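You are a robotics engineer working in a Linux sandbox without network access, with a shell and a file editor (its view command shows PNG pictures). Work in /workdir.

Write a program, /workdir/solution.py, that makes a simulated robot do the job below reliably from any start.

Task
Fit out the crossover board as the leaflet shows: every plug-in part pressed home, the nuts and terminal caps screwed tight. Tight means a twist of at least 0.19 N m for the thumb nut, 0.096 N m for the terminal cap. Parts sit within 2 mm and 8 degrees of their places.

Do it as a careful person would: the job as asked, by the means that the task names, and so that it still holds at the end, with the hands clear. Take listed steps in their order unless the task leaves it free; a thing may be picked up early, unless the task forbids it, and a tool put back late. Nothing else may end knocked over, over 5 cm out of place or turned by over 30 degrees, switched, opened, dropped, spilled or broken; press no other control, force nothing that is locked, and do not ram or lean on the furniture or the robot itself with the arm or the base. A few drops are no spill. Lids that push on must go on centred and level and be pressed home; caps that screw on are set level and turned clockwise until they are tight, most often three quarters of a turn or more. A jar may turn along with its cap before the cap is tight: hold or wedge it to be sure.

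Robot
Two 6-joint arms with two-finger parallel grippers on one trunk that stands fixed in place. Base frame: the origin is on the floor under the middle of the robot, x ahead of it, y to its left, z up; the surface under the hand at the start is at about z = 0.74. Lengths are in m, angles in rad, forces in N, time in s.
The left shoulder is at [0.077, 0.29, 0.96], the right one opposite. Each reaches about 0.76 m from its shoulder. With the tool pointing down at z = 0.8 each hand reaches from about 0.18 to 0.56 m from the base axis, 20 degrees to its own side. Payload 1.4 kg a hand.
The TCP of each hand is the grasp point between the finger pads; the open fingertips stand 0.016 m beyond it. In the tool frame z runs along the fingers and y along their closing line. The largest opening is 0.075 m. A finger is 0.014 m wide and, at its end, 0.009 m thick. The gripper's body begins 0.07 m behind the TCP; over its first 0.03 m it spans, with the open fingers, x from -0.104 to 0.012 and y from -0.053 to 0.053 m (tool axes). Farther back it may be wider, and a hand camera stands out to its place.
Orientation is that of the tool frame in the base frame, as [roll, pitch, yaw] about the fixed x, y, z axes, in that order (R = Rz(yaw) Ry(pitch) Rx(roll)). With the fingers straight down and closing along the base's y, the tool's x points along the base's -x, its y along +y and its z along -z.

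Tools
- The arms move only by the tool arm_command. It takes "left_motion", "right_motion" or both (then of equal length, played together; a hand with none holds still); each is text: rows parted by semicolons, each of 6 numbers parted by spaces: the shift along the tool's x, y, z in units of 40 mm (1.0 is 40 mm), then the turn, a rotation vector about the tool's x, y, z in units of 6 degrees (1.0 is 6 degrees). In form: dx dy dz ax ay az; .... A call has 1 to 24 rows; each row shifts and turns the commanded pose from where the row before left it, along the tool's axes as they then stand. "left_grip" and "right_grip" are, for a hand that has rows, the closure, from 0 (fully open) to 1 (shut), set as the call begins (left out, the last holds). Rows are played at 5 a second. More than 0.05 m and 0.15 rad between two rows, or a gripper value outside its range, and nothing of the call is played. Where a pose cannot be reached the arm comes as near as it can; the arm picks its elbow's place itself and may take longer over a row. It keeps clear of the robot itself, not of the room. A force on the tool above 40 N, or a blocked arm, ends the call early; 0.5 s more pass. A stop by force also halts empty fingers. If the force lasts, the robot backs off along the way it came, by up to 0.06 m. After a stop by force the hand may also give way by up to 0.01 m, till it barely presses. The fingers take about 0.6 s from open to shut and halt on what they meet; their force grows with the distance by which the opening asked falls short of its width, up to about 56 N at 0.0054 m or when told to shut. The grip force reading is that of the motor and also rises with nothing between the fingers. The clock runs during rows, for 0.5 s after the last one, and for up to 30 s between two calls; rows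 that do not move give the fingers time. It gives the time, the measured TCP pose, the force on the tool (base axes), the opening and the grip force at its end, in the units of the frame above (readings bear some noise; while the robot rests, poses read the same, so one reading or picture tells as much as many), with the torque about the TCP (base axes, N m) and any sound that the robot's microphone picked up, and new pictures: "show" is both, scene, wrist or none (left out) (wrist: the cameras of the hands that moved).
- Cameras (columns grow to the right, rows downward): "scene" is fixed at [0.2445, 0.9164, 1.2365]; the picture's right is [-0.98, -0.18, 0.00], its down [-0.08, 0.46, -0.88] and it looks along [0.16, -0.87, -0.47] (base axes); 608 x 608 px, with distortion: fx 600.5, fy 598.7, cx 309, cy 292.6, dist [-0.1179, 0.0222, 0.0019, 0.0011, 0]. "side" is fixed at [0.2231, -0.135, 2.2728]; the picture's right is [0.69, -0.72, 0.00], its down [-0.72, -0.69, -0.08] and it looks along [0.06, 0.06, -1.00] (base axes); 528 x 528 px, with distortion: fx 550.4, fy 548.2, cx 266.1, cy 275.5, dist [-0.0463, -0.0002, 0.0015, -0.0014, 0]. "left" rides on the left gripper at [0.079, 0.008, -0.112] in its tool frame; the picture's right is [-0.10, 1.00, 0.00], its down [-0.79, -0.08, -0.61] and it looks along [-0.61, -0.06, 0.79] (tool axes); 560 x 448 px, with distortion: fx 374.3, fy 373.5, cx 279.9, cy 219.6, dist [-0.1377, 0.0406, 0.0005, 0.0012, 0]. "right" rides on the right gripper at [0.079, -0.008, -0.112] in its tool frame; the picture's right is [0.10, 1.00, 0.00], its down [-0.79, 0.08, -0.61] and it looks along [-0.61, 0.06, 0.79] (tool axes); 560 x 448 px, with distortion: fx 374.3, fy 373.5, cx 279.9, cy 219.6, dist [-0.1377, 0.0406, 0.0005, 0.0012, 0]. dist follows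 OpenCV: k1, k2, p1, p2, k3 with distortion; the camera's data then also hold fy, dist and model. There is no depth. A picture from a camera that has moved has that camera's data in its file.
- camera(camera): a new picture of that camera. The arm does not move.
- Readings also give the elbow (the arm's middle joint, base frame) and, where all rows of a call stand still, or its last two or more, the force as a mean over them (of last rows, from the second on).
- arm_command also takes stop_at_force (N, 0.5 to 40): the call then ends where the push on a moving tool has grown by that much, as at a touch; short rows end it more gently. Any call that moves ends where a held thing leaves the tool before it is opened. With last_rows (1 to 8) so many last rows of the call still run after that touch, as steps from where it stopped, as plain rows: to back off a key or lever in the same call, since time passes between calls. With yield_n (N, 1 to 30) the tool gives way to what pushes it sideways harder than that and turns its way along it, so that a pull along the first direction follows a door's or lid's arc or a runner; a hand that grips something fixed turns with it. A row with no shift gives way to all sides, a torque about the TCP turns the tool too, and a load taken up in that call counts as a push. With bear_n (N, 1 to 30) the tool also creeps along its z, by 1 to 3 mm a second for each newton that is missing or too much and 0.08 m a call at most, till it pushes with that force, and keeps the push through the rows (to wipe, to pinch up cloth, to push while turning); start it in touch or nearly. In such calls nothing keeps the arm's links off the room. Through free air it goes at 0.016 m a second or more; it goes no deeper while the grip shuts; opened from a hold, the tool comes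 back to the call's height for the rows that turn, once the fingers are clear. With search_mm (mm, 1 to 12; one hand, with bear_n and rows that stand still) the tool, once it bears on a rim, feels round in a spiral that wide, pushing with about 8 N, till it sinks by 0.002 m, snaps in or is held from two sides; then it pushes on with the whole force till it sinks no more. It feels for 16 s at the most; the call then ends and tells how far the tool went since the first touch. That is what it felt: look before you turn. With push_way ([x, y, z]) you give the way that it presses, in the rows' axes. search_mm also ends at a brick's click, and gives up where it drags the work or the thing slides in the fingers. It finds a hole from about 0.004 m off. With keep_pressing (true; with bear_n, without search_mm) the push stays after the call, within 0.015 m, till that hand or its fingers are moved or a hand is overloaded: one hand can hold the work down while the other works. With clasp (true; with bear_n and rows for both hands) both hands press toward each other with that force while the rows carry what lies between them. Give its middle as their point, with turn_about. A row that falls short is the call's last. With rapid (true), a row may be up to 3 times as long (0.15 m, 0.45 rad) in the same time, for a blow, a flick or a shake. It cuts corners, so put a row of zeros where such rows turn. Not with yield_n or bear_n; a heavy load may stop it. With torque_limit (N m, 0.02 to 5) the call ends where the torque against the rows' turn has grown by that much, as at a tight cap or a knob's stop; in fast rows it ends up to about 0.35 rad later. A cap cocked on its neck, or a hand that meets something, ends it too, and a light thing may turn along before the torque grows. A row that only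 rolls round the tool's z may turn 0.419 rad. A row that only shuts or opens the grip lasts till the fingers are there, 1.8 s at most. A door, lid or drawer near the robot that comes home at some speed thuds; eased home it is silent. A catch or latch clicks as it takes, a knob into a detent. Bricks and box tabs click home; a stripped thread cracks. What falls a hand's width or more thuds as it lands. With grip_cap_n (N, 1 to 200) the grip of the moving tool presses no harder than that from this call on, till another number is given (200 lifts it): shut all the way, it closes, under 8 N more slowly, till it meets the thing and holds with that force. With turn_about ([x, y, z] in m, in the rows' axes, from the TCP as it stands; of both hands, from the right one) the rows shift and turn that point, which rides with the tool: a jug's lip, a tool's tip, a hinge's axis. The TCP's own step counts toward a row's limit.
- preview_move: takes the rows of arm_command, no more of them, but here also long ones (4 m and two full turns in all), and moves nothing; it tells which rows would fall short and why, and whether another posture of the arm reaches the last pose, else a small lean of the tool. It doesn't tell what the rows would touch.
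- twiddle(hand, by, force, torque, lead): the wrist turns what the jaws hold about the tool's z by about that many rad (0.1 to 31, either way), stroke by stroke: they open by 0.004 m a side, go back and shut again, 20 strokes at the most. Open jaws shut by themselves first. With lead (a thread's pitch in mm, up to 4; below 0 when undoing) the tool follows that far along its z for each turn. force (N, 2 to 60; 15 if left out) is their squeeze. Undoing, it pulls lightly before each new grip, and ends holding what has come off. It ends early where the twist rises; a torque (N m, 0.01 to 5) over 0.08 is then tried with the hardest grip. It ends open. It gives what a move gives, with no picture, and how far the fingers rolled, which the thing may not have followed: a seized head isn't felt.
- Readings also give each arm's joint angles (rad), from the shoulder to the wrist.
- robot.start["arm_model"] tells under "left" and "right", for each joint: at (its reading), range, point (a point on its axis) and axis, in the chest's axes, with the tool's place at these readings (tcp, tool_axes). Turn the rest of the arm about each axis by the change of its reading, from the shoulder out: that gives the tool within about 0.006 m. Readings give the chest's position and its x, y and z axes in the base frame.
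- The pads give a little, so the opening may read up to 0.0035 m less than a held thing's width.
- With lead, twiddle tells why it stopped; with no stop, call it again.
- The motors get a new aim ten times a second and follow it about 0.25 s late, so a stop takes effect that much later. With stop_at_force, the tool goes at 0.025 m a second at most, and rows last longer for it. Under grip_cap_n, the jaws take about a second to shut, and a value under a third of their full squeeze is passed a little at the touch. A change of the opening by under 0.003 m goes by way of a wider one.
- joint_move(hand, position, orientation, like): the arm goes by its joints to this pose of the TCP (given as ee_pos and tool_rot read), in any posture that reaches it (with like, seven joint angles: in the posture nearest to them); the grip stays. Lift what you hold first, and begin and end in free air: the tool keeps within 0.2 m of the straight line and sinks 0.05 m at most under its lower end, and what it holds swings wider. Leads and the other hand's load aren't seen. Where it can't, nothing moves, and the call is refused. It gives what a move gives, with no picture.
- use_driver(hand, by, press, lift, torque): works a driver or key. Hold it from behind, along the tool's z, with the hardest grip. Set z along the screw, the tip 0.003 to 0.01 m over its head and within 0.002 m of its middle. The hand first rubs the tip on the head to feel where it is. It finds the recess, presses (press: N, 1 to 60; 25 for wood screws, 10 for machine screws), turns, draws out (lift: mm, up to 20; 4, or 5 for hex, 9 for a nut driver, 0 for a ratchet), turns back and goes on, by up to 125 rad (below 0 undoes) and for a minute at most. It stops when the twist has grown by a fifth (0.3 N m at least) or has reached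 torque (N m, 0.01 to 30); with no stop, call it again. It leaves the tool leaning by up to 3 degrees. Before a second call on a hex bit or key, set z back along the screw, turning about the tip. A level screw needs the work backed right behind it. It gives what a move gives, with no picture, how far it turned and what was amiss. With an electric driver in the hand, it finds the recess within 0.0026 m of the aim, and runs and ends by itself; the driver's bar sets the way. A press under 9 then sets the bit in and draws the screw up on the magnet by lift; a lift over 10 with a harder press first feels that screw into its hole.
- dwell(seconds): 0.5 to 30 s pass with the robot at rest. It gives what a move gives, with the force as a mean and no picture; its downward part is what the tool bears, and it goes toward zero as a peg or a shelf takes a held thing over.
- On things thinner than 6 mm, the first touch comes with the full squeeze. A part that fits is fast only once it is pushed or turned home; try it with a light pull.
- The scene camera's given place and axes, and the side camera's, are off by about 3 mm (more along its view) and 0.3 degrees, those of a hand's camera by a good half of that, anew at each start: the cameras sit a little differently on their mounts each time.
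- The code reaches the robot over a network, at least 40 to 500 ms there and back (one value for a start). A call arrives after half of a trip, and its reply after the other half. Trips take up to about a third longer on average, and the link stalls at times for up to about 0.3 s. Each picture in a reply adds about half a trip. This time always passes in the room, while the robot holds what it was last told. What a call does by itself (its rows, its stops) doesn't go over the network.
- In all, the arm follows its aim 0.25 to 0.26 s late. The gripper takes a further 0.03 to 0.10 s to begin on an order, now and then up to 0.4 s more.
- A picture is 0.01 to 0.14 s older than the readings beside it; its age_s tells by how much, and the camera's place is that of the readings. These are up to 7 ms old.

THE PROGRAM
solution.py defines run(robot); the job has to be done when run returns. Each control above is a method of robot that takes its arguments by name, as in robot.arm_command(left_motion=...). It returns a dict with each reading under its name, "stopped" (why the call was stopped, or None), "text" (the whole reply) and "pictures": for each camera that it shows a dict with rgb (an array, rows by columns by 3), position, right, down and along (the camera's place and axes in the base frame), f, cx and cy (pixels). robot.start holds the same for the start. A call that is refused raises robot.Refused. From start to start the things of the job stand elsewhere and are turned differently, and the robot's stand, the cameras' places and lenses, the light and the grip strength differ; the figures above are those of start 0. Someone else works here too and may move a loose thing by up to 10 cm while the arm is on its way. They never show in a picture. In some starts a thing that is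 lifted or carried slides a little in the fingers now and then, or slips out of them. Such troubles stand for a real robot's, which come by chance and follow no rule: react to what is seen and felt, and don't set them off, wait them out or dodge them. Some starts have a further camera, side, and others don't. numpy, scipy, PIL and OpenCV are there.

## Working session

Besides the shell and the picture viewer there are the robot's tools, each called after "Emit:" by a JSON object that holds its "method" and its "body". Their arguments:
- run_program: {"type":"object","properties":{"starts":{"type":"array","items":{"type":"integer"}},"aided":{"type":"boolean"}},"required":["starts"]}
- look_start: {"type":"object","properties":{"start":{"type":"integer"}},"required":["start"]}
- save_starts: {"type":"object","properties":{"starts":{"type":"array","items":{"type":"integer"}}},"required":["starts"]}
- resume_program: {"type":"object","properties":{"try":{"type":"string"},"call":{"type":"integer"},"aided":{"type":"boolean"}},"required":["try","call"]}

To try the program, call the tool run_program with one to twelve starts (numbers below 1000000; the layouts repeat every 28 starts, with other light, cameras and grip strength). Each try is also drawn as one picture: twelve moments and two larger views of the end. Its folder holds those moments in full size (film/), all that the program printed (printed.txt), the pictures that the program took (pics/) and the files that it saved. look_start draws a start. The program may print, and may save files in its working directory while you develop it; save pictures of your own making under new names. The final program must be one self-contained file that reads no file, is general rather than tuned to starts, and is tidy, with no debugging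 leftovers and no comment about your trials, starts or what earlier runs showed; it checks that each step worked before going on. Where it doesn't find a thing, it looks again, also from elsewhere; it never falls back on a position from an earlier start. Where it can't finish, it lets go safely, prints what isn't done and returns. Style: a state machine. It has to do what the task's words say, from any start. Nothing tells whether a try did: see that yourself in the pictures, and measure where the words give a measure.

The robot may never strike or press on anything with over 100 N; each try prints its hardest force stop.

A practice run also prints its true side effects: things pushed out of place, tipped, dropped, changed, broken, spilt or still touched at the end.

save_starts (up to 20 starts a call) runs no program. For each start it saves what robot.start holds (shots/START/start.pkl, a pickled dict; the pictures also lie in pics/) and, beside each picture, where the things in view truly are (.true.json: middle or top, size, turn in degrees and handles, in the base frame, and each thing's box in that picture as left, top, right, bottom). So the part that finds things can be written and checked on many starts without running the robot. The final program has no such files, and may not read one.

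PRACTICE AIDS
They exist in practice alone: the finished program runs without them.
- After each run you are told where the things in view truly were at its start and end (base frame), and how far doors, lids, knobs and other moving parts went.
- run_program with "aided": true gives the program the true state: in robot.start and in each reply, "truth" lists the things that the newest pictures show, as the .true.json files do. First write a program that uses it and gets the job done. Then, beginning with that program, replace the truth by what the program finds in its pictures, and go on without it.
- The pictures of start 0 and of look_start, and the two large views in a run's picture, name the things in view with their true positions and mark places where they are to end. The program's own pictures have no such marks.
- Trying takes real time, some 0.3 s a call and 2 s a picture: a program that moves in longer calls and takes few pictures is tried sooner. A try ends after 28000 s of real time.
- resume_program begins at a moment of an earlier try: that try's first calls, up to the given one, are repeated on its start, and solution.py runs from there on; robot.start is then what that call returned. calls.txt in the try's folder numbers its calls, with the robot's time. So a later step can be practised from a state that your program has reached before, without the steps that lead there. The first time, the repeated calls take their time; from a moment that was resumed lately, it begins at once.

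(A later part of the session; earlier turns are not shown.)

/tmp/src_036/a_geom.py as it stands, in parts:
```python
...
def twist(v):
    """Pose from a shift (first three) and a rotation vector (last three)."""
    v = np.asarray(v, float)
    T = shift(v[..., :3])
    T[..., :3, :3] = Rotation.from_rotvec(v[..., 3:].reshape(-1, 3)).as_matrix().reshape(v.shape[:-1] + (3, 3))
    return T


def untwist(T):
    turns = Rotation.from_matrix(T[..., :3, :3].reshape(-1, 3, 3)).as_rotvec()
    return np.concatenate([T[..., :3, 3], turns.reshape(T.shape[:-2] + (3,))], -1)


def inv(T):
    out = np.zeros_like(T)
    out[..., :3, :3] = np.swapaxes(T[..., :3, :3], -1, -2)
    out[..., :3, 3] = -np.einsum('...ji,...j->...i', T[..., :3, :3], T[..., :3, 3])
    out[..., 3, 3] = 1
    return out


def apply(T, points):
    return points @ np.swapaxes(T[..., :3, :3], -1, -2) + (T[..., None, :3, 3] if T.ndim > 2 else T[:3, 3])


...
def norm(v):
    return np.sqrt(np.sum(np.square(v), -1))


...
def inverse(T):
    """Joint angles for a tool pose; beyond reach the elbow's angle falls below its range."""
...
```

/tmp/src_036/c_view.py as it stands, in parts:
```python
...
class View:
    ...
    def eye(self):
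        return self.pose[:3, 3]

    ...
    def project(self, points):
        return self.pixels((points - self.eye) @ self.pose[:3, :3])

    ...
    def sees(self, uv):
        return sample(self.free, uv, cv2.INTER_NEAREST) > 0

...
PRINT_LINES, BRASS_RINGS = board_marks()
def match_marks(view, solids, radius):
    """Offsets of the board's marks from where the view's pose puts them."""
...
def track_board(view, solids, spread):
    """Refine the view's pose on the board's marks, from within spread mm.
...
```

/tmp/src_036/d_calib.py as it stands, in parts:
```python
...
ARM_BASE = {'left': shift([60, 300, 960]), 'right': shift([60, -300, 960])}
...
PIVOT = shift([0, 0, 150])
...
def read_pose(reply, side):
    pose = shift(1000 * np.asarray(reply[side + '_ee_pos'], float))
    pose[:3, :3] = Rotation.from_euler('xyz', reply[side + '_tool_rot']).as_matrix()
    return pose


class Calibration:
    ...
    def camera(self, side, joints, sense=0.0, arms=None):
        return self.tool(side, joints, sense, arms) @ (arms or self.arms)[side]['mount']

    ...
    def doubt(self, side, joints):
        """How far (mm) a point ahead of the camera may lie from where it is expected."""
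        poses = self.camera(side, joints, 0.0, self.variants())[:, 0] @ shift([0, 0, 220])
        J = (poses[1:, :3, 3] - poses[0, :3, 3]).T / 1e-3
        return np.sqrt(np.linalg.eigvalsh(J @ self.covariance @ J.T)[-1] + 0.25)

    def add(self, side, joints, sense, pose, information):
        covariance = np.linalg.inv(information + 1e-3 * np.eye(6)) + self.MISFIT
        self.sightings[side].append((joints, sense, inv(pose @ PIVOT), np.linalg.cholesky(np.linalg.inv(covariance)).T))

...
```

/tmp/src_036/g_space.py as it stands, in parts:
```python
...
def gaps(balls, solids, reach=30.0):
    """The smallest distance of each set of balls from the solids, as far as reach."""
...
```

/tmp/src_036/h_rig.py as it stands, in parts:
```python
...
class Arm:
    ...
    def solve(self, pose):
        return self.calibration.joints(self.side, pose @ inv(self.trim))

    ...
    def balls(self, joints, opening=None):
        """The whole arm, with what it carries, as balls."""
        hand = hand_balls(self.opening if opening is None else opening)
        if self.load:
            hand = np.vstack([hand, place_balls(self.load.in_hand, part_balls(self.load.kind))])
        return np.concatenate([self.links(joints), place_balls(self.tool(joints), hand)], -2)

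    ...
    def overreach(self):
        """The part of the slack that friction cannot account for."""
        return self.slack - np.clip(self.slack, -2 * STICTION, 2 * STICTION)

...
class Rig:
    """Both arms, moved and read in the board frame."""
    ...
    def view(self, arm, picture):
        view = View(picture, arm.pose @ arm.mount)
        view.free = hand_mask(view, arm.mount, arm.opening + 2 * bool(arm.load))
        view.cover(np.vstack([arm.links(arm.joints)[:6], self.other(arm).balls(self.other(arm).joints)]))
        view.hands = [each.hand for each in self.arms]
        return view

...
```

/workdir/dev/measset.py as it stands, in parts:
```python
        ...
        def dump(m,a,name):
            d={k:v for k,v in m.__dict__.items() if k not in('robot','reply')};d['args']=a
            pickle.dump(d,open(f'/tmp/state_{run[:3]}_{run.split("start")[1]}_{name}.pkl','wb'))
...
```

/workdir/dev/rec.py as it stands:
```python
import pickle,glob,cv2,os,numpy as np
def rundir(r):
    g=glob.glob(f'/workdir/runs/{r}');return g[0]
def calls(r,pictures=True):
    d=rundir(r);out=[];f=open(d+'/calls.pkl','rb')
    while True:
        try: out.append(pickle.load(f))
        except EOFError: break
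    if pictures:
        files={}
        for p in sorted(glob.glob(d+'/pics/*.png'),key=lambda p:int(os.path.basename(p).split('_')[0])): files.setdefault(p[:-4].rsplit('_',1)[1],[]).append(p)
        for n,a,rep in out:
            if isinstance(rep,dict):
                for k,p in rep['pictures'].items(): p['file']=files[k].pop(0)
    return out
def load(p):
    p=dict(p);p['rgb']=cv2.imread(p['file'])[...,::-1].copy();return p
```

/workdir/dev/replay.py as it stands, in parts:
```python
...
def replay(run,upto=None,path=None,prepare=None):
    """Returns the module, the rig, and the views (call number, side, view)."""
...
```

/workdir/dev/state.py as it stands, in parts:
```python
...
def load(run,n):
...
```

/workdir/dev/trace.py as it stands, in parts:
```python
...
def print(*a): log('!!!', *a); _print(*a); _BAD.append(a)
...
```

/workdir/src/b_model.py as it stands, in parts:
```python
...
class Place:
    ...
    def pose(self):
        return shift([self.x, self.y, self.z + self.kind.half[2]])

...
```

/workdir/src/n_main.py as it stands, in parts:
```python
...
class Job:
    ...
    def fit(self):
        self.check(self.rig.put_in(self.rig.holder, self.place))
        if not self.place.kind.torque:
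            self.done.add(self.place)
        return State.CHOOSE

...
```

```bash
cd /workdir; python - <<'E'
import sys;sys.path[:0]=['dev','src']
from rec import calls
import numpy as np,cv2
C=calls('037_start130')
ims=[]
for n in range(8,17):
    name,a,r=C[n][:3]
    print(n,name,{k:(v if not isinstance(v,str) or len(v)<12 else v.count(';')+1) for k,v in a.items() if k not in('position','orientation','like')},r.get('clock'),np.round(r.get('right_joint angles',0),3),r.get('right_wrist_force'),r['stopped'],[ (k,p.get('age_s')) for k,p in r['pictures'].items()])
    if 'right' in r['pictures']:
        im=cv2.imread(r['pictures']['right']['file']);cv2.putText(im,str(n),(5,25),0,1,(0,255,255),2);ims.append(cv2.resize(im,None,fx=.8,fy=.8))
ims=(ims+[0*ims[0]]*6)[:6]
cv2.imwrite('dev/t.png',np.vstack([np.hstack(ims[:3]),np.hstack(ims[3:])]))
E
```

```text
8 arm_command {'show': 'none', 'right_motion': 15, 'left_motion': 15} 16.2 [0.391 0.49  0.    1.656 0.602 0.96  1.227] [-0.9, -0.8, 0.2] None []
9 camera {'camera': 'right'} None 0 None None [('right', 0.043)]
10 arm_command {'show': 'wrist', 'right_grip': 0.0, 'right_motion': 8} 19.2 [0.461 1.246 0.    0.576 1.138 0.796 1.806] [7.1, 1.3, -1.5] None [('right', 0.029)]
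11 arm_command {'show': 'wrist', 'right_grip': 0.0, 'right_motion': 5} 20.9 [0.428 0.918 0.    1.511 0.311 0.82  1.688] [0.2, 0.4, -0.9] None [('right', 0.051)]
12 joint_move {'hand': 'right'} 21.8 [0.433 0.918 0.    1.513 0.309 0.82  1.689] [-3.2, -2.0, 0.2] None []
13 arm_command {'show': 'wrist', 'right_grip': 0.0, 'right_motion': 3} 23.0 [0.433 0.84  0.    1.585 0.246 0.826 1.676] [4.4, 1.5, -1.1] None [('right', 0.052)]
14 arm_command {'show': 'wrist', 'right_grip': 0.0, 'right_motion': 8} 25.3 [0.789 0.801 0.    1.34  0.583 1.628 1.93 ] [0.3, -1.6, -1.3] None [('right', 0.02)]
15 arm_command {'show': 'wrist', 'right_grip': 0.0, 'right_motion': 7} 27.4 [0.403 1.028 0.    1.018 0.995 1.176 1.843] [-1.6, -0.7, 0.1] None [('right', 0.03)]
16 arm_command {'show': 'none', 'left_grip': 0.0, 'left_motion': 17, 'right_motion': 17} 31.4 [-0.524  0.005  0.     1.723  1.173  1.518 -0.215] [2.0, -0.6, 0.7] None []
```

View /workdir/dev/t.png

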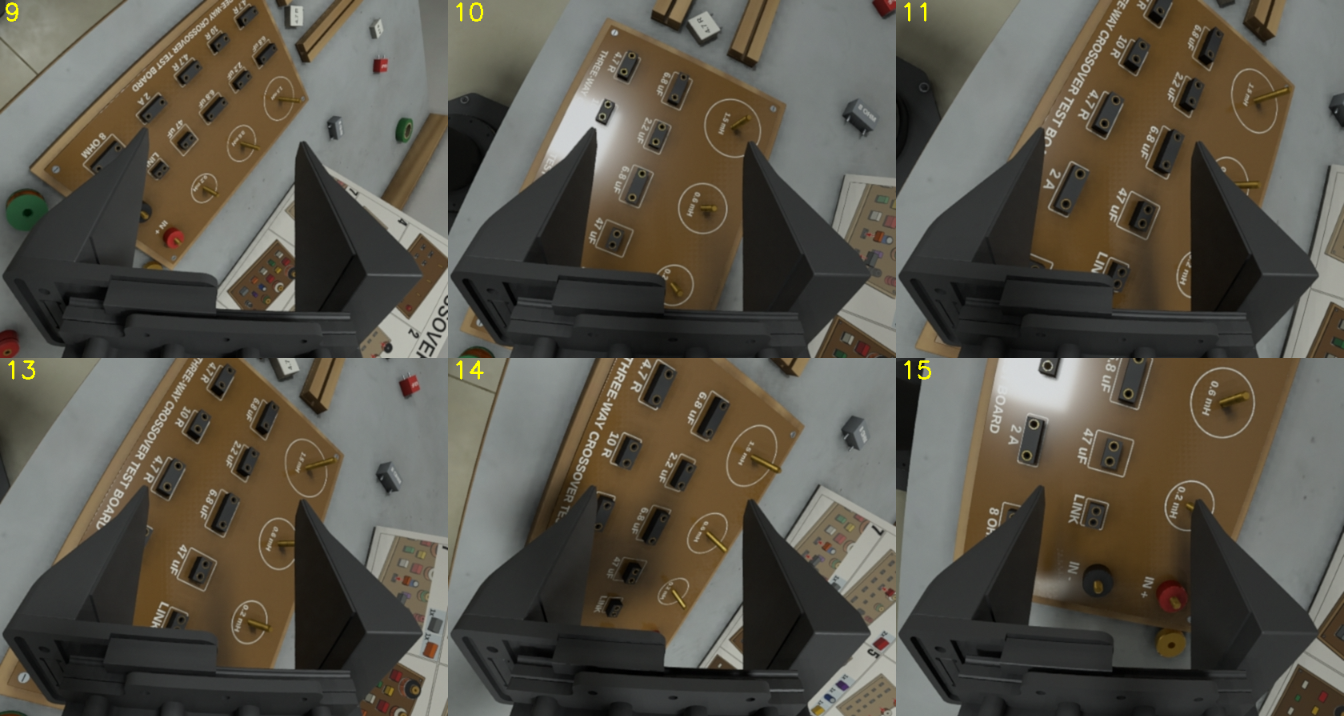

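```bash
cd /workdir; cat > dev/t131.py <<'E'
import sys,pickle;sys.path[:0]=['/workdir/dev','/workdir/src']
import replay as RP, numpy as np
np.set_printoptions(precision=1,suppress=True,linewidth=200)
run=sys.argv[1];upto=int(sys.argv[2]);side=sys.argv[3]
got=[]
def prepare(S,R):
    old=S.Rig.learn
    def learn(m,arm,view,solids):
        first=view.pose
        if arm.side==side and view.sees(view.project(S.PRINT_LINES[:,2])).sum()>=30:
            best=None
            for k in range(25):
                view.pose=first@S.PIVOT@S.twist(np.random.normal(0,1,6)*[4,4,4,.01,.01,.01])@S.inv(S.PIVOT)
                o=S.track_board(view,solids,8)
                if o and (best is None or o[2]>best[2]): best=o
            view.pose=first
            if best: got.append((R.n,arm.joints,arm.sense,best,arm.slack*1e3))
        return old(m,arm,view,solids)
    S.Rig.learn=learn
S,rig,views=RP.replay(run,upto,prepare=prepare)
c=rig.calibration
first=c.sightings[side][0];c.sightings[side]=[first]
for n,j,s,o,sl in got: c.add(side,j,s,o[0],o[1])
c.fit(10)
print('state',c.state[:4],'\n',c.state[4:34],'\n',c.state[34:])
for (n,j,s,o,sl) in [(9,first[0],first[1],(S.inv(first[2])@S.inv(S.PIVOT),0,0,0),0)]+got:
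    print(n,S.untwist(S.inv(c.camera(side,j,s)@S.PIVOT)@o[0]@S.PIVOT)*[1,1,1,57.3,57.3,57.3],o[2:],'slack',sl,'q',j*57.3)
E
python dev/t131.py 037_start130 270 right 2>&1 | cut -c1-200
```

```text
FIT: the large coil has moved in the fingers
PICK: the medium coil is not where it was
FIT: the medium coil does not go in
PICK: the fingers have met something
state [ 1.06  1.01 -0.05  0.01] 
 [ 0.03  0.1   0.03  0.15 -0.26 -0.1  -0.27  1.01 -0.22 -0.31 -0.21 -0.6   0.   -0.92 -0.06  0.06  0.86  0.    0.    0.44  0.57 -0.16 -0.28 -0.13 -1.19  0.91 -0.07 -0.92  0.43  0.83] 
 [-0.05 -0.12 -0.02 -0.13  0.69  0.19  0.5  -0.38 -0.37 -0.71  0.35 -0.41  0.   -0.45 -0.89 -0.47  0.83  0.    2.39  0.26 -0.28  0.62  0.04 -0.2   0.18  0.13  0.06  0.03  0.45 -0.06]
9 [-0.1  -0.17  0.02 -0.11  0.15  0.02] (0, 0) slack 0 q [ 22.4   28.11  94.86  34.58 -34.96  70.34]
10 [ 7.13 -0.37 -8.95  0.33  1.56 -0.08] (np.int64(51), 54) slack [  3.54  -7.31  45.57 -23.07  -4.71   9.94] q [ 26.41  71.32  33.17  65.12 -44.32 103.56]
13 [ 0.19  0.71 -0.03  0.03 -0.06 -0.  ] (np.int64(71), 71) slack [-2.26 -6.   -3.16  3.24  4.95 -5.67] q [ 24.77  48.1   90.82  14.12 -42.67  96.  ]
14 [0.1  0.28 0.32 0.04 0.05 0.03] (np.int64(79), 80) slack [ 5.12 -8.41  3.47 -1.    8.49  5.55] q [ 45.16  45.9   76.73  33.44   3.28 110.6 ]
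15 [-0.66 -0.03 -0.05 -0.01 -0.1  -0.09] (np.int64(75), 78) slack [ -0.9   16.25 -20.42  10.24  -1.98  -1.81] q [ 23.11  58.87  58.44  56.93 -22.64 105.59]
28 [ 0.38 -0.82 -0.56 -0.09 -0.09  0.01] (np.int64(34), 41) slack [ 4.7   5.3   3.62 -4.85 -6.52  1.43] q [ -7.96  14.32 104.83  64.97 -23.76  26.03]
70 [ 0.2   0.23 -0.05  0.08 -0.11  0.05] (np.int64(23), 38) slack [ 9.77 -8.36  7.48 -9.14 -0.51  4.43] q [ 10.43  26.54 118.38  26.36 -25.55 -59.86]
148 [ 0.38  0.57  0.67  0.22  0.1  -0.05] (np.int64(42), 48) slack [ 0.9  14.69 -8.85 12.84 -5.43 -8.79] q [ 10.77  57.67  58.63  81.11 -36.86 103.55]
152 [ 0.06 -0.2   0.2   0.    0.02  0.03] (np.int64(56), 57) slack [ 2.48 10.87 -7.18  2.65 -3.08 -3.61] q [ 16.43  46.27  71.24  70.26 -22.92  76.3 ]
183 [1.32 0.04 0.08 0.01 0.1  0.01] (np.int64(43), 45) slack [ -1.65  18.   -23.95   8.19   0.72   0.75] q [37.47 64.33 49.59 29.23 -1.24  2.22]
200 [-0.   -0.02  0.02  0.05 -0.02 -0.02] (np.int64(42), 45) slack [  2.8   13.06 -16.27  11.6    5.46  -2.42] q [37.36 65.6  46.94 31.04 -1.09  1.68]
210 [-0.11 -0.08  0.14  0.02 -0.04  0.03] (np.int64(53), 57) slack [ -0.21  -3.83 -10.09   7.56  -3.12   2.38] q [37.19 60.66 59.87 24.14 -0.71  1.8 ]
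218 [ 0.    0.17 -0.84  0.04 -0.14 -0.06] (np.int64(38), 40) slack [-1.45  2.32  2.95 -7.35 -6.29  0.82] q [  5.04  30.99 106.98  37.36 -29.33  49.1 ]
243 [-2.61  6.02 -7.62 -0.12 -0.47 -2.08] (np.int64(19), 22) slack [ 1.39  5.61 -2.92 -1.08 -3.96 -7.87] q [  9.43  65.68  51.92  49.91 -38.44 -62.88]
```

```bash
cd /workdir; cat > dev/t132.py <<'E'
import sys,pickle,io,contextlib;sys.path[:0]=['/workdir/dev','/workdir/src']
import replay as RP, numpy as np
for run in sys.argv[1:]:
    got=[]
    def prepare(S,R):
        old=S.Rig.learn
        def learn(m,arm,view,solids):
            n=view.sees(view.project(S.PRINT_LINES[:,2])).sum();c=m.calibration;first=view.pose;d=c.doubt(arm.side,arm.joints)
            mm=S.match_marks(view,solids,3);tot=0 if mm is None else len(mm[3])
            o=old(m,arm,view,solids)
            if n>=14: got.append(dict(n=R.n,side=arm.side,ok=o,seen=n,tot=tot,over=arm.overreach.copy(),k=len(c.sightings[arm.side])-1,doubt=d,innov=S.untwist(S.inv(first@S.PIVOT)@view.pose@S.PIVOT),name=R.C[R.n][0],q=arm.joints))
            return o
        S.Rig.learn=learn
    with contextlib.redirect_stdout(io.StringIO()): S,rig,views=RP.replay(run,330,prepare=prepare)
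    c=rig.calibration
    for g in got:
        if g['ok']:
            j,s,seen,w=c.sightings[g['side']][g['k']];e=S.untwist(seen@c.camera(g['side'],j,s)@S.PIVOT);g['res']=e;g['white']=np.sqrt(((w@e)**2).mean())
    pickle.dump(got,open(f'/tmp/cal_{run}.pkl','wb'))
E
R=$(ls runs | grep -E '^03[67]_'); A=$(echo "$R" | head -12); B=$(echo "$R" | tail -12); export OMP_NUM_THREADS=1 OPENBLAS_NUM_THREADS=1; (python dev/t132.py $A & python dev/t132.py $B; wait) 2>&1 | tail; ls /tmp/cal_* | wc -l
```

```text
24
```

```bash
cd /workdir; ls /tmp/cal_* | wc -l; cat > dev/t133.py <<'E'
import pickle,glob,numpy as np
np.set_printoptions(precision=1,suppress=True,linewidth=200)
G=[]
for f in sorted(glob.glob('/tmp/cal_*.pkl')):
    g=pickle.load(open(f,'rb'))
    for x in g: x['run']=f[9:-4]
    G+=g
    print(f[9:-4],*[f"{s}: first15 {sum(x['ok'] for x in g if x['side']==s and x['n']<17)}/{sum(1 for x in g if x['side']==s and x['n']<17)} big {sum(x['ok'] for x in g if x['side']==s and x['tot']>=35)}/{sum(1 for x in g if x['side']==s and x['tot']>=35)}" for s in('left','right')])
ok=[x for x in G if x['ok']]
o=np.array([np.abs(x['over']).max()*1e3 for x in ok]);w=np.array([x['white'] for x in ok]);r=np.array([np.linalg.norm(x['res'][:3]) for x in ok])
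for a,b in((0,1),(1,4),(4,8),(8,12),(12,20),(20,99)):
    k=(o>=a)&(o<b)
    if k.any(): print(a,b,k.sum(),np.percentile(w[k],[50,90,100]),np.percentile(r[k],[50,90,100]))
for x in sorted(ok,key=lambda x:-x['white'])[:12]: print(x['run'],x['n'],x['side'],x['name'],'%.1f'%x['white'],x['res'][:3],x['over']*1e3,x['tot'],x['q']*57.3)
E
python dev/t133.py
```

```text
24
036_start112 left: first15 5/5 big 5/5 right: first15 5/5 big 14/14
036_start113 left: first15 5/5 big 12/12 right: first15 5/5 big 11/11
036_start114 left: first15 5/5 big 5/5 right: first15 5/5 big 9/9
036_start115 left: first15 5/5 big 6/6 right: first15 5/5 big 15/15
036_start116 left: first15 5/5 big 15/15 right: first15 5/5 big 7/7
036_start117 left: first15 5/5 big 7/7 right: first15 5/5 big 10/10
036_start118 left: first15 5/5 big 7/7 right: first15 5/5 big 18/18
036_start119 left: first15 5/5 big 12/12 right: first15 5/5 big 8/8
036_start120 left: first15 5/5 big 7/7 right: first15 5/5 big 8/8
036_start121 left: first15 5/5 big 15/15 right: first15 5/5 big 11/11
036_start122 left: first15 5/5 big 8/8 right: first15 5/5 big 6/8
036_start123 left: first15 5/5 big 7/7 right: first15 5/5 big 8/8
037_start116 left: first15 5/5 big 6/6 right: first15 5/5 big 11/11
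037_start122 left: first15 5/5 big 28/28 right: first15 5/5 big 15/17
037_start123 left: first15 5/5 big 6/6 right: first15 5/5 big 10/10
037_start124 left: first15 5/5 big 7/7 right: first15 5/5 big 13/13
037_start125 left: first15 5/5 big 5/5 right: first15 5/5 big 10/10
037_start126 left: first15 5/5 big 6/6 right: first15 5/5 big 7/7
037_start127 left: first15 5/5 big 9/9 right: first15 5/5 big 7/7
037_start128 left: first15 5/5 big 8/8 right: first15 5/5 big 5/5
037_start129 left: first15 5/5 big 7/7 right: first15 5/5 big 14/14
037_start130 left: first15 5/5 big 15/15 right: first15 2/5 big 4/8
037_start131 left: first15 5/5 big 6/6 right: first15 5/5 big 6/6
037_start139 left: first15 5/5 big 10/10 right: first15 3/5 big 5/7
0 1 716 [0.6 1.2 4. ] [0.5 1.  3.7]
1 4 211 [0.7 1.1 2.9] [0.5 0.9 2.4]
4 8 106 [0.7 1.4 1.7] [0.5 1.  1.5]
8 12 41 [0.6 1.1 2.3] [0.5 0.9 1.7]
12 20 23 [0.8 1.6 3.9] [0.7 1.2 2.7]
20 99 11 [0.7 1.4 2. ] [0.4 0.9 1.7]
036_start113 154 right arm_command 4.0 [ 2.8 -0.1  0.4] [0. 0. 0. 0. 0. 0.] 34 [31.6 41.9 86.  21.   0.7 -3.4]
036_start117 112 right camera 3.9 [ 0.9 -1.8 -1.8] [ 0.   0.  13.1 -4.8  0.   0. ] 42 [ 33.9  59.3  51.1  69.9   3.  -99. ]
036_start117 119 right arm_command 3.5 [ 0.7 -1.7 -1.8] [0. 0. 0. 0. 0. 0.] 41 [ 33.8  59.1  53.8  67.6   2.7 -98.4]
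037_start124 141 right arm_command 3.0 [-1.9 -0.6 -1.1] [0. 0. 0. 0. 0. 0.] 34 [27.9 38.9 88.9 34.4 -1.6 -2.1]
036_start112 206 right arm_command 2.9 [ 0.6 -1.6 -1.7] [ 0.   0.   0.   0.   0.  -1.7] 40 [ 37.1  52.1  56.2  68.5 -12.3 -99.1]
036_start118 14 right arm_command 2.9 [1.4 0.9 1.6] [0. 0. 0. 0. 0. 0.] 51 [ 13.6  49.9  79.8  57.4 -20.4  60.5]
037_start130 95 left camera 2.7 [ 2.1 -0.  -0.3] [0. 0. 0. 0. 0. 0.] 34 [-13.8  42.2  82.4  28.1   0.9   3.2]
037_start124 318 right arm_command 2.7 [ 0.3 -1.8 -1.9] [0. 0. 0. 0. 0. 0.] 10 [ 24.8  42.7  84.9  54.6  -1.3 -95.9]
037_start129 189 right arm_command 2.6 [-1.8 -0.7 -0.5] [ 0.   0.   0.  -3.6  0.   0. ] 36 [26.8 46.9 74.4 39.1  0.4 -6.3]
037_start122 65 right arm_command 2.5 [-1.8  0.3 -0.6] [0. 0. 0. 0. 0. 0.] 17 [55.6 62.5 50.5 28.3 -4.3 -2.1]
036_start122 115 left arm_command 2.5 [-0.2 -1.5 -1.3] [ 0.   2.4  0.  -2.2  0.   0. ] 27 [-40.8  36.4  90.8  48.8   3.3  76.7]
037_start126 63 right arm_command 2.5 [-1.8  0.3 -0.6] [ 0.   0.   0.  -1.5  0.   0. ] 14 [50.5 60.6 47.2 51.9 -3.9 -1.1]
```

```bash
cd /workdir; cat >> dev/t133.py <<'E'
print()
for x in G:
    if (not x['ok'] and x['tot']>=30) or (x['ok'] and np.abs(x['over']).max()>0.02) or (x['run'] in('037_start139',) and x['side']=='right' and x['n']<80): print(x['run'],x['n'],x['side'],x['name'],x['ok'],x['tot'],'doubt %.1f'%x['doubt'],'over',x['over']*1e3,'innov',x['innov'][:3],'res',x.get('res',np.zeros(3))[:3],x['q']*57.3)
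E
python dev/t133.py | tail -n +44; python dev/t131.py 037_start139 200 right | cut -c1-200
```

```text
036_start116 5 left arm_command True 53 doubt 0.9 over [  0.   11.5 -20.9   8.4   0.    0. ] innov [ 0.1 -0.1  0.1] res [ 0.1 -0.2 -0.1] [-22.5  66.6  49.2  65.7  31.1 -85.8]
036_start116 320 right arm_command True 12 doubt 0.5 over [  0.  -23.4 -51.3  70.5   0.    0. ] innov [ 0.6 -0.8  1.3] res [-0.5  0.5 -1.5] [ 35.7  61.3  50.2  47.5  -5.3 -13.6]
036_start119 12 right arm_command True 73 doubt 1.3 over [  0.    0.   27.7 -16.    0.    0. ] innov [-0.7  0.2  0.2] res [-0.1 -0.2 -0.3] [ 27.7  65.5  33.5  75.2 -18.8  85.4]
036_start119 13 right arm_command True 55 doubt 0.8 over [  0.    9.4 -25.9   6.3   0.    0. ] innov [ 0.2  0.7 -0.5] res [ 0.1 -0.8  0.3] [37.4 67.  30.7 71.7 -1.  66.2]
036_start119 248 left arm_command True 21 doubt 0.6 over [  0.6   8.  -27.    1.6   0.    0. ] innov [-0.3 -0.2 -0.4] res [0.1 0.2 0.4] [-33.6  57.   56.5  45.2 -24.7 -51.1]
036_start121 128 right arm_command True 42 doubt 0.6 over [  0.    0.  -23.1  12.2   0.    0. ] innov [ 0.2 -0.5  0.5] res [-0.1 -0.1 -0.7] [ 56.9  58.8  56.4  63.5   9.5 -96.6]
036_start122 51 right arm_command False 37 doubt 1.7 over [-0.3  0.   0.   0.   0.  -2.4] innov [0. 0. 0.] res [0. 0. 0.] [-32.1  18.7 133.5  18.  -39.4 -72.7]
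036_start122 63 right arm_command False 38 doubt 1.7 over [ 0.   0.  -0.6  0.   0.   0. ] innov [-0. -0. -0.] res [0. 0. 0.] [-27.5  20.4 132.4  15.1 -38.6 -66.9]
036_start123 70 right camera True 16 doubt 1.1 over [  0.    0.    0.  -26.9   0.   10.6] innov [ 0.5 -0.9  0. ] res [-0.3 -0.3  0. ] [ 27.7  51.4 105.1 -39.8 -64.8 -72. ]
036_start123 224 left camera True 28 doubt 0.6 over [  0.   15.1 -41.5  19.6   0.    0. ] innov [ 0.2 -0.1 -0.2] res [-0.   0.1  0.1] [-39.3  58.4  46.6  73.6 -13.2 -85.4]
037_start122 51 right arm_command False 38 doubt 1.2 over [ 0.   0.   0.   0.  -0.4 -2.3] innov [-0.  0.  0.] res [0. 0. 0.] [-32.   18.5 133.6  18.  -39.  -72.1]
037_start122 63 right arm_command False 38 doubt 1.2 over [0. 0. 0. 0. 0. 0.] innov [ 0. -0.  0.] res [0. 0. 0.] [-27.4  20.2 133.   13.6 -38.2 -66.6]
037_start127 14 right arm_command True 54 doubt 0.7 over [  0.  -16.   30.1  -8.8   0.    0. ] innov [ 0.4 -0.4 -0.4] res [-0.1 -0.3 -0.1] [55.  59.4 42.5 78.8 18.5 47.9]
037_start128 261 left arm_command True 34 doubt 0.6 over [  0.  -17.4  33.7 -18.8  -2.6   0. ] innov [-0.2 -0.1 -0.1] res [ 0.2 -0.  -0. ] [-37.9  60.8  52.3  66.9 -40.  -90. ]
037_start130 10 right arm_command True 52 doubt 4.0 over [  0.    0.   35.6 -15.1   0.    0.9] innov [ 6.3 -1.8 -9.8] res [-0.   0.6  0.6] [ 26.4  71.3  33.2  65.1 -44.3 103.6]
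037_start130 11 right arm_command False 51 doubt 1.5 over [  0.    0.  -15.8   0.    0.    0. ] innov [-0. -0. -0.] res [0. 0. 0.] [ 24.6  52.6  86.7  17.6 -43.   96.9]
037_start130 14 right arm_command False 58 doubt 1.1 over [0. 0. 0. 0. 0. 0.] innov [0. 0. 0.] res [0. 0. 0.] [ 45.2  45.9  76.7  33.4   3.3 110.6]
037_start130 15 right arm_command False 44 doubt 1.2 over [  0.    2.2 -10.4   2.2   0.    0. ] innov [-0.  0.  0.] res [0. 0. 0.] [ 23.1  58.9  58.4  56.9 -22.6 105.6]
037_start130 148 right arm_command False 32 doubt 0.8 over [0.  0.7 0.  4.8 0.  0. ] innov [ 0. -0. -0.] res [0. 0. 0.] [ 10.8  57.7  58.6  81.1 -36.9 103.5]
037_start130 152 right arm_command False 41 doubt 0.7 over [0. 0. 0. 0. 0. 0.] innov [0. 0. 0.] res [0. 0. 0.] [ 16.4  46.3  71.2  70.3 -22.9  76.3]
037_start130 210 right arm_command False 32 doubt 1.0 over [ 0.   0.  -0.1  0.   0.   0. ] innov [ 0. -0.  0.] res [0. 0. 0.] [37.2 60.7 59.9 24.1 -0.7  1.8]
037_start139 10 right arm_command True 53 doubt 3.2 over [0. 0. 0. 0. 0. 0.] innov [-0.3 -1.3 -1.4] res [-0.2  0.1 -0.2] [ 39.9  40.7  87.5  35.9   5.  100.2]
037_start139 11 right arm_command True 62 doubt 1.4 over [  0.    2.  -13.8   9.6   0.    0. ] innov [-1.   2.  -0.7] res [ 0.4 -1.5  0.5] [ 25.9  54.3  69.   50.6 -24.5  71.1]
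037_start139 12 right arm_command True 70 doubt 1.1 over [0. 0. 0. 0. 0. 0.] innov [-0.7 -0.   0.7] res [ 0.2 -0.6 -0.4] [ 28.9  55.6  54.7  69.6 -19.9  84.5]
037_start139 13 right arm_command False 63 doubt 0.9 over [  0.    0.   10.8 -15.6   0.    0. ] innov [0. 0. 0.] res [0. 0. 0.] [ 27.6  71.3  36.5  73.8 -27.1  73.7]
037_start139 14 right arm_command False 66 doubt 0.9 over [ 0.   0.  -2.7  5.8  0.  -1.8] innov [ 0. -0.  0.] res [0. 0. 0.] [ 19.3  72.4  30.1  82.6 -29.3  33.2]
037_start139 31 right camera True 18 doubt 1.0 over [ 0.   0.   0.  -0.7  0.   0. ] innov [ 0.6 -0.1 -0. ] res [-0.4 -0.  -0.6] [  2.8  31.6  82.2  61.4 -25.6  41.1]
state [ 0.36  0.29 -0.19 -0.  ] 
 [ 0.04  0.32 -0.01  0.16 -0.18 -0.02 -0.05 -0.21 -0.27  0.06 -0.02  0.42  0.   -0.28  0.1   0.16  1.37  0.   -0.2  -0.13  0.46  0.51  0.3   0.46 -0.04 -1.69 -1.15 -0.76  0.16 -0.56] 
 [-0.04 -0.33  0.08 -0.24 -0.09  0.11  0.29 -0.03 -1.51 -0.94  0.11  0.4   0.   -0.21  0.   -0.8   1.43  0.    1.88  0.35 -0.85  0.89 -0.48  0.32  1.21 -0.72  1.34  0.73  0.96  0.26]
9 [-0.9  -0.17  0.35 -0.06  0.13  0.05] (0, 0) slack 0 q [ 14.58  21.95 105.46  37.63 -37.39  70.91]
10 [ 0.14  0.16  0.34  0.09  0.05 -0.  ] (np.int64(95), 95) slack [ 1.1   9.51 -8.98 -0.23  6.82  7.08] q [ 39.93  40.7   87.5   35.85   4.96 100.24]
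11 [-0.31  1.04 -0.58  0.06  0.11  0.05] (np.int64(111), 111) slack [ -3.56  15.95 -23.83  17.57  -5.13  -6.44] q [ 25.89  54.26  69.02  50.61 -24.52  71.15]
12 [-0.02  0.69  0.56  0.05 -0.01  0.01] (np.int64(117), 119) slack [ 1.56 -8.36  2.    0.11  3.61  1.77] q [ 28.87  55.63  54.66  69.64 -19.93  84.46]
13 [ 8.28  4.38 -7.74 -0.5   2.08  0.37] (np.int64(109), 112) slack [ -4.64   2.83  20.78 -23.58  -5.12  -3.45] q [ 27.55  71.29  36.48  73.8  -27.11  73.72]
14 [-3.81 -5.78 -3.04 -0.07  0.23 -0.  ] (np.int64(109), 111) slack [ -3.07   3.92 -12.65  13.77  -6.88 -10.77] q [ 19.31  72.45  30.12  82.58 -29.34  33.19]
87 [ 0.99  0.09  0.07  0.03 -0.04 -0.13] (np.int64(45), 47) slack [  3.19  -0.49   9.78 -21.47  -2.66  -1.81] q [36.08 57.83 56.42 40.98 -1.32 -2.28]
93 [ 0.13  0.13  0.23  0.03 -0.04 -0.08] (np.int64(48), 53) slack [-1.22 -8.9  -3.15 12.29 -0.68 -1.48] q [35.81 52.69 70.58 30.88 -1.66 -2.76]
97 [-2.54  2.19  6.02  0.05  0.19  0.02] (np.int64(16), 28) slack [-2.31 -5.52  6.19 -6.83 -5.15 -4.62] q [  7.07  28.1  112.77  28.01 -12.72 -36.85]
105 [ 0.63 -0.12 -0.6   0.08  0.06  0.26] (np.int64(25), 30) slack [-1.65 -3.86 -3.92  7.49 -0.76 -2.27] q [  8.62  31.48 109.9   26.48 -12.36 -35.29]
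107 [ 0.15 -0.19  0.16  0.01 -0.05 -0.08] (np.int64(53), 56) slack [ 5.47  6.91 -5.28 -6.17  7.12  6.83] q [29.49 56.91 56.95 50.37 -1.01 -1.82]
113 [ 0.31 -0.14  0.11 -0.04 -0.11 -0.05] (np.int64(56), 59) slack [-0.06 -5.21 -5.61 12.37 -1.14 -0.23] q [29.58 53.2  66.68 44.04 -0.74 -1.45]
124 [ 0.14  0.29 -0.24  0.15  0.13 -0.03] (np.int64(30), 36) slack [-4.96 -1.36 -7.98 -0.66 -3.45 -6.2 ] q [55.76 48.21 81.13 37.31  7.43 23.19]
```

```bash
cd /workdir; cat >> dev/t131.py <<'E'
print()
for (n,j,s,o,sl) in got:
    e=S.untwist(S.inv(c.camera(side,j,s)@S.PIVOT)@o[0]@S.PIVOT)
    if S.norm(e[:3])>3 and o[2]>40:
        J=np.array([S.untwist(S.inv(c.camera(side,j,s)@S.PIVOT)@c.camera(side,j+1e-4*d,s)@S.PIVOT)/1e-4 for d in np.eye(6)]).T
        print(n,'joint residual mrad',np.linalg.solve(J,e)*1e3,'slack',sl,'in board',(o[0]@S.PIVOT-c.camera(side,j,s)@S.PIVOT)[:3,3])
        from rec import calls
        C=calls(run);r=C[n][2];print('   ',r[side+'_joint angles'],j,r[side+'_wrist_force'],[(k,p.get('age_s')) for k,p in r['pictures'].items()],r['clock'],C[n-1][2].get('clock'),C[n][1][side+'_motion'].count(';')+1, r[side+'_elbow'])
        print('   ',r['text'][:300].replace('\n',' | '))
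E
python dev/t131.py 037_start139 20 right | tail -n +10 | cut -c1-400;python dev/t131.py 037_start130 20 right | tail -n +8 | cut -c1-400; sed -n 1,135p src/a_geom.py | grep -n -E "JOINT_|def forward|def inverse" 
```

```text
13 joint residual mrad [  0.54 -10.99 -15.59  -8.9   -0.3   -0.06] slack [ -4.64   2.83  20.78 -23.58  -5.12  -3.45] in board [6.04 3.59 9.68]
    [0.48, 1.244, 0.0, 0.635, 1.29, 1.098, 1.286] [ 0.48  1.24  0.64  1.29 -0.47  1.29] [-3.1, -0.9, 0.9] [('right', 0.083)] 25.7 24.2 4 [0.2989, -0.1751, 1.0429]
    clock: 25.7 | left_ee_pos: [0.3075, 0.4458, 0.9986] | left_tool_rot: [3.14, 0.249, -2.838] | left_wrist_force: [1.0, 0.7, 0.9] | left_wrist_torque: [0.0, -0.04, -0.03] | left_grip_width: 0.075 | left_grasp_force: 0.1 | left_joint angles: [-0.531, -0.002, 0.0, 1.74, 1.161, 1.517, -0.22] | left_elbow: [0.0796, 0.3095
14 joint residual mrad [   2.37  -99.74  204.27 -105.64    0.5     1.06] slack [ -3.07   3.92 -12.65  13.77  -6.88 -10.77] in board [-6.87 -1.22 -1.23]
    [0.337, 1.265, 0.0, 0.522, 1.443, 1.058, 0.579] [ 0.34  1.26  0.53  1.44 -0.51  0.58] [2.4, 1.1, -0.2] [('right', 0.083)] 27.8 25.7 7 [0.3168, -0.2084, 1.0389]
    clock: 27.8 | left_ee_pos: [0.3075, 0.4458, 0.9986] | left_tool_rot: [3.14, 0.249, -2.838] | left_wrist_force: [1.3, 0.4, 0.9] | left_wrist_torque: [-0.03, 0.02, 0.04] | left_grip_width: 0.075 | left_grasp_force: 0.1 | left_joint angles: [-0.531, -0.002, 0.0, 1.74, 1.161, 1.517, -0.22] | left_elbow: [0.0796, 0.3095
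15 [-3.62 -0.9   4.74 -0.31 -0.86 -0.26] (np.int64(75), 78) slack [ -0.9   16.25 -20.42  10.24  -1.98  -1.81] q [ 23.11  58.87  58.44  56.93 -22.64 105.59]

15 joint residual mrad [0.97 7.33 2.92 6.02 3.63 0.71] slack [ -0.9   16.25 -20.42  10.24  -1.98  -1.81] in board [-2.8  -1.22 -5.21]
    [0.403, 1.028, 0.0, 1.018, 0.995, 1.176, 1.843] [ 0.4   1.03  1.02  0.99 -0.4   1.84] [-1.6, -0.7, 0.1] [('right', 0.03)] 27.4 25.3 7 [0.2876, -0.2056, 1.0943]
    clock: 27.4 | left_ee_pos: [0.3088, 0.4436, 1.0011] | left_tool_rot: [3.14, 0.25, -2.843] | left_wrist_force: [0.2, 0.1, -0.2] | left_wrist_torque: [0.04, -0.03, -0.03] | left_grip_width: 0.075 | left_grasp_force: 0.1 | left_joint angles: [-0.522, -0.002, 0.0, 1.73, 1.169, 1.518, -0.216] | left_elbow: [0.0769, 0.31
88:JOINT_LOW = np.array([-2.5, -1.53, 0.36, -1.53, -1.53, -2.05])
89:JOINT_HIGH = np.array([2.5, 2.05, 3.05, 1.53, 1.53, 2.05])
102:def forward(q):
108:def inverse(T):
126:    return np.minimum(q - JOINT_LOW, JOINT_HIGH - q).min(-1)
```

```bash
cd /workdir; cat > dev/t134.py <<'E'
import sys,pickle;sys.path[:0]=['/workdir/dev','/workdir/src']
import replay as RP, numpy as np,cv2
from rec import calls
np.set_printoptions(precision=1,suppress=True,linewidth=200)
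ims=[]
for run,ns in (('037_start139',(12,13,14)),('037_start130',(10,11,15))):
    S,rig,views=RP.replay(run,60)
    C=calls(run)
    for n,side,v in views:
        if n in ns:
            im=v.rgb[...,::-1].copy()
            for u in v.project(S.PRINT_LINES).reshape(-1,2): cv2.circle(im,(int(u[0]),int(u[1])),1,(0,255,0),-1)
            cv2.putText(im,f'{run[-3:]} {n}',(5,25),0,.8,(0,255,255),2);ims.append(cv2.resize(im,None,fx=.8,fy=.8))
            r=C[n][2];print(run,n,r['chest position'],r['right_ee_pos'],r['right_tool_rot'],'eye',S.apply(S.inv(rig.calibration.arms['base']),v.eye))
            j=S.inverse(S.inv(S.ARM_BASE['right'])@S.read_pose(r,'right'));arm=rig.arms[1]
            print('   room',[round(float(S.gaps(arm.balls(j)[1:],[s]))) for s in rig.backdrop],'leaflet',S.apply(S.inv(rig.calibration.arms['base']),rig.leaflet[:3,3]))
cv2.imwrite('dev/t.png',np.vstack([np.hstack(ims[:3]),np.hstack(ims[3:])]))
E
python dev/t134.py
```

```text
037_start139 12 [0.0001, -0.0001, 0.9599] [0.4371, 0.0196, 0.865] [3.105, -0.346, 2.178] eye [395.18  47.4  992.71]
   room [30, 30, 30, 30] leaflet [666.49 -40.87 739.87]
037_start139 13 [0.0001, -0.0001, 0.9599] [0.4542, 0.0335, 0.8247] [3.028, -0.461, 2.356] eye [411.03  39.71 953.03]
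   room [30, 30, 30, 30] leaflet [666.49 -40.87 739.87]
037_start139 14 [0.0001, -0.0001, 0.9599] [0.4684, -0.0483, 0.8419] [2.749, -0.349, 2.946] eye [406.04 -83.68 954.38]
   room [30, 30, 30, 30] leaflet [666.49 -40.87 739.87]
037_start139 14 [0.0001, -0.0001, 0.9599] [0.4684, -0.0483, 0.8419] [2.749, -0.349, 2.946] eye [ 609.35  200.37 1023.72]
   room [30, 30, 30, 30] leaflet [666.49 -40.87 739.87]
037_start139 14 [0.0001, -0.0001, 0.9599] [0.4684, -0.0483, 0.8419] [2.749, -0.349, 2.946] eye [ 176.13 -392.01 1033.59]
   room [30, 30, 30, 30] leaflet [666.49 -40.87 739.87]
037_start130 10 [0.0, 0.0, 0.96] [0.4979, 0.0814, 0.8828] [3.121, -0.79, 1.878] eye [ 478.89   60.31 1024.94]
   room [30, 30, 30, 30] leaflet [719.41 -12.6  739.57]
037_start130 11 [0.0, 0.0, 0.96] [0.4591, 0.0421, 0.8238] [2.703, -0.733, 2.211] eye [403.62  11.2  950.31]
   room [30, 30, 30, 30] leaflet [719.41 -12.6  739.57]
037_start130 15 [0.0, 0.0, 0.96] [0.5016, 0.0006, 0.8285] [-3.135, -0.407, 1.721] eye [475.32  33.75 968.6 ]
   room [30, 30, 30, 30] leaflet [719.41 -12.6  739.57]
037_start130 15 [0.0, 0.0, 0.96] [0.5016, 0.0006, 0.8285] [-3.135, -0.407, 1.721] eye [533.18 254.7  985.72]
   room [30, 30, 30, 30] leaflet [719.41 -12.6  739.57]
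037_start130 15 [0.0, 0.0, 0.96] [0.5016, 0.0006, 0.8285] [-3.135, -0.407, 1.721] eye [ 652.33 -443.02 1025.87]
   room [30, 30, 30, 30] leaflet [719.41 -12.6  739.57]Traceback (most recent call last):
  File "/workdir/dev/t134.py", line 17, in <module>
    cv2.imwrite('dev/t.png',np.vstack([np.hstack(ims[:3]),np.hstack(ims[3:])]))
                            ~~~~~~~~~^^^^^^^^^^^^^^^^^^^^^^^^^^^^^^^^^^^^^^^^^
    return _nx.concatenate(arrs, 0, dtype=dtype, casting=casting)
           ~~~~~~~~~~~~~~~^^^^^^^^^^^^^^^^^^^^^^^^^^^^^^^^^^^^^^^
ValueError: all the input array dimensions except for the concatenation axis must match exactly, but along dimension 1, the array at index 0 has size 1344 and the array at index 1 has size 3136
```

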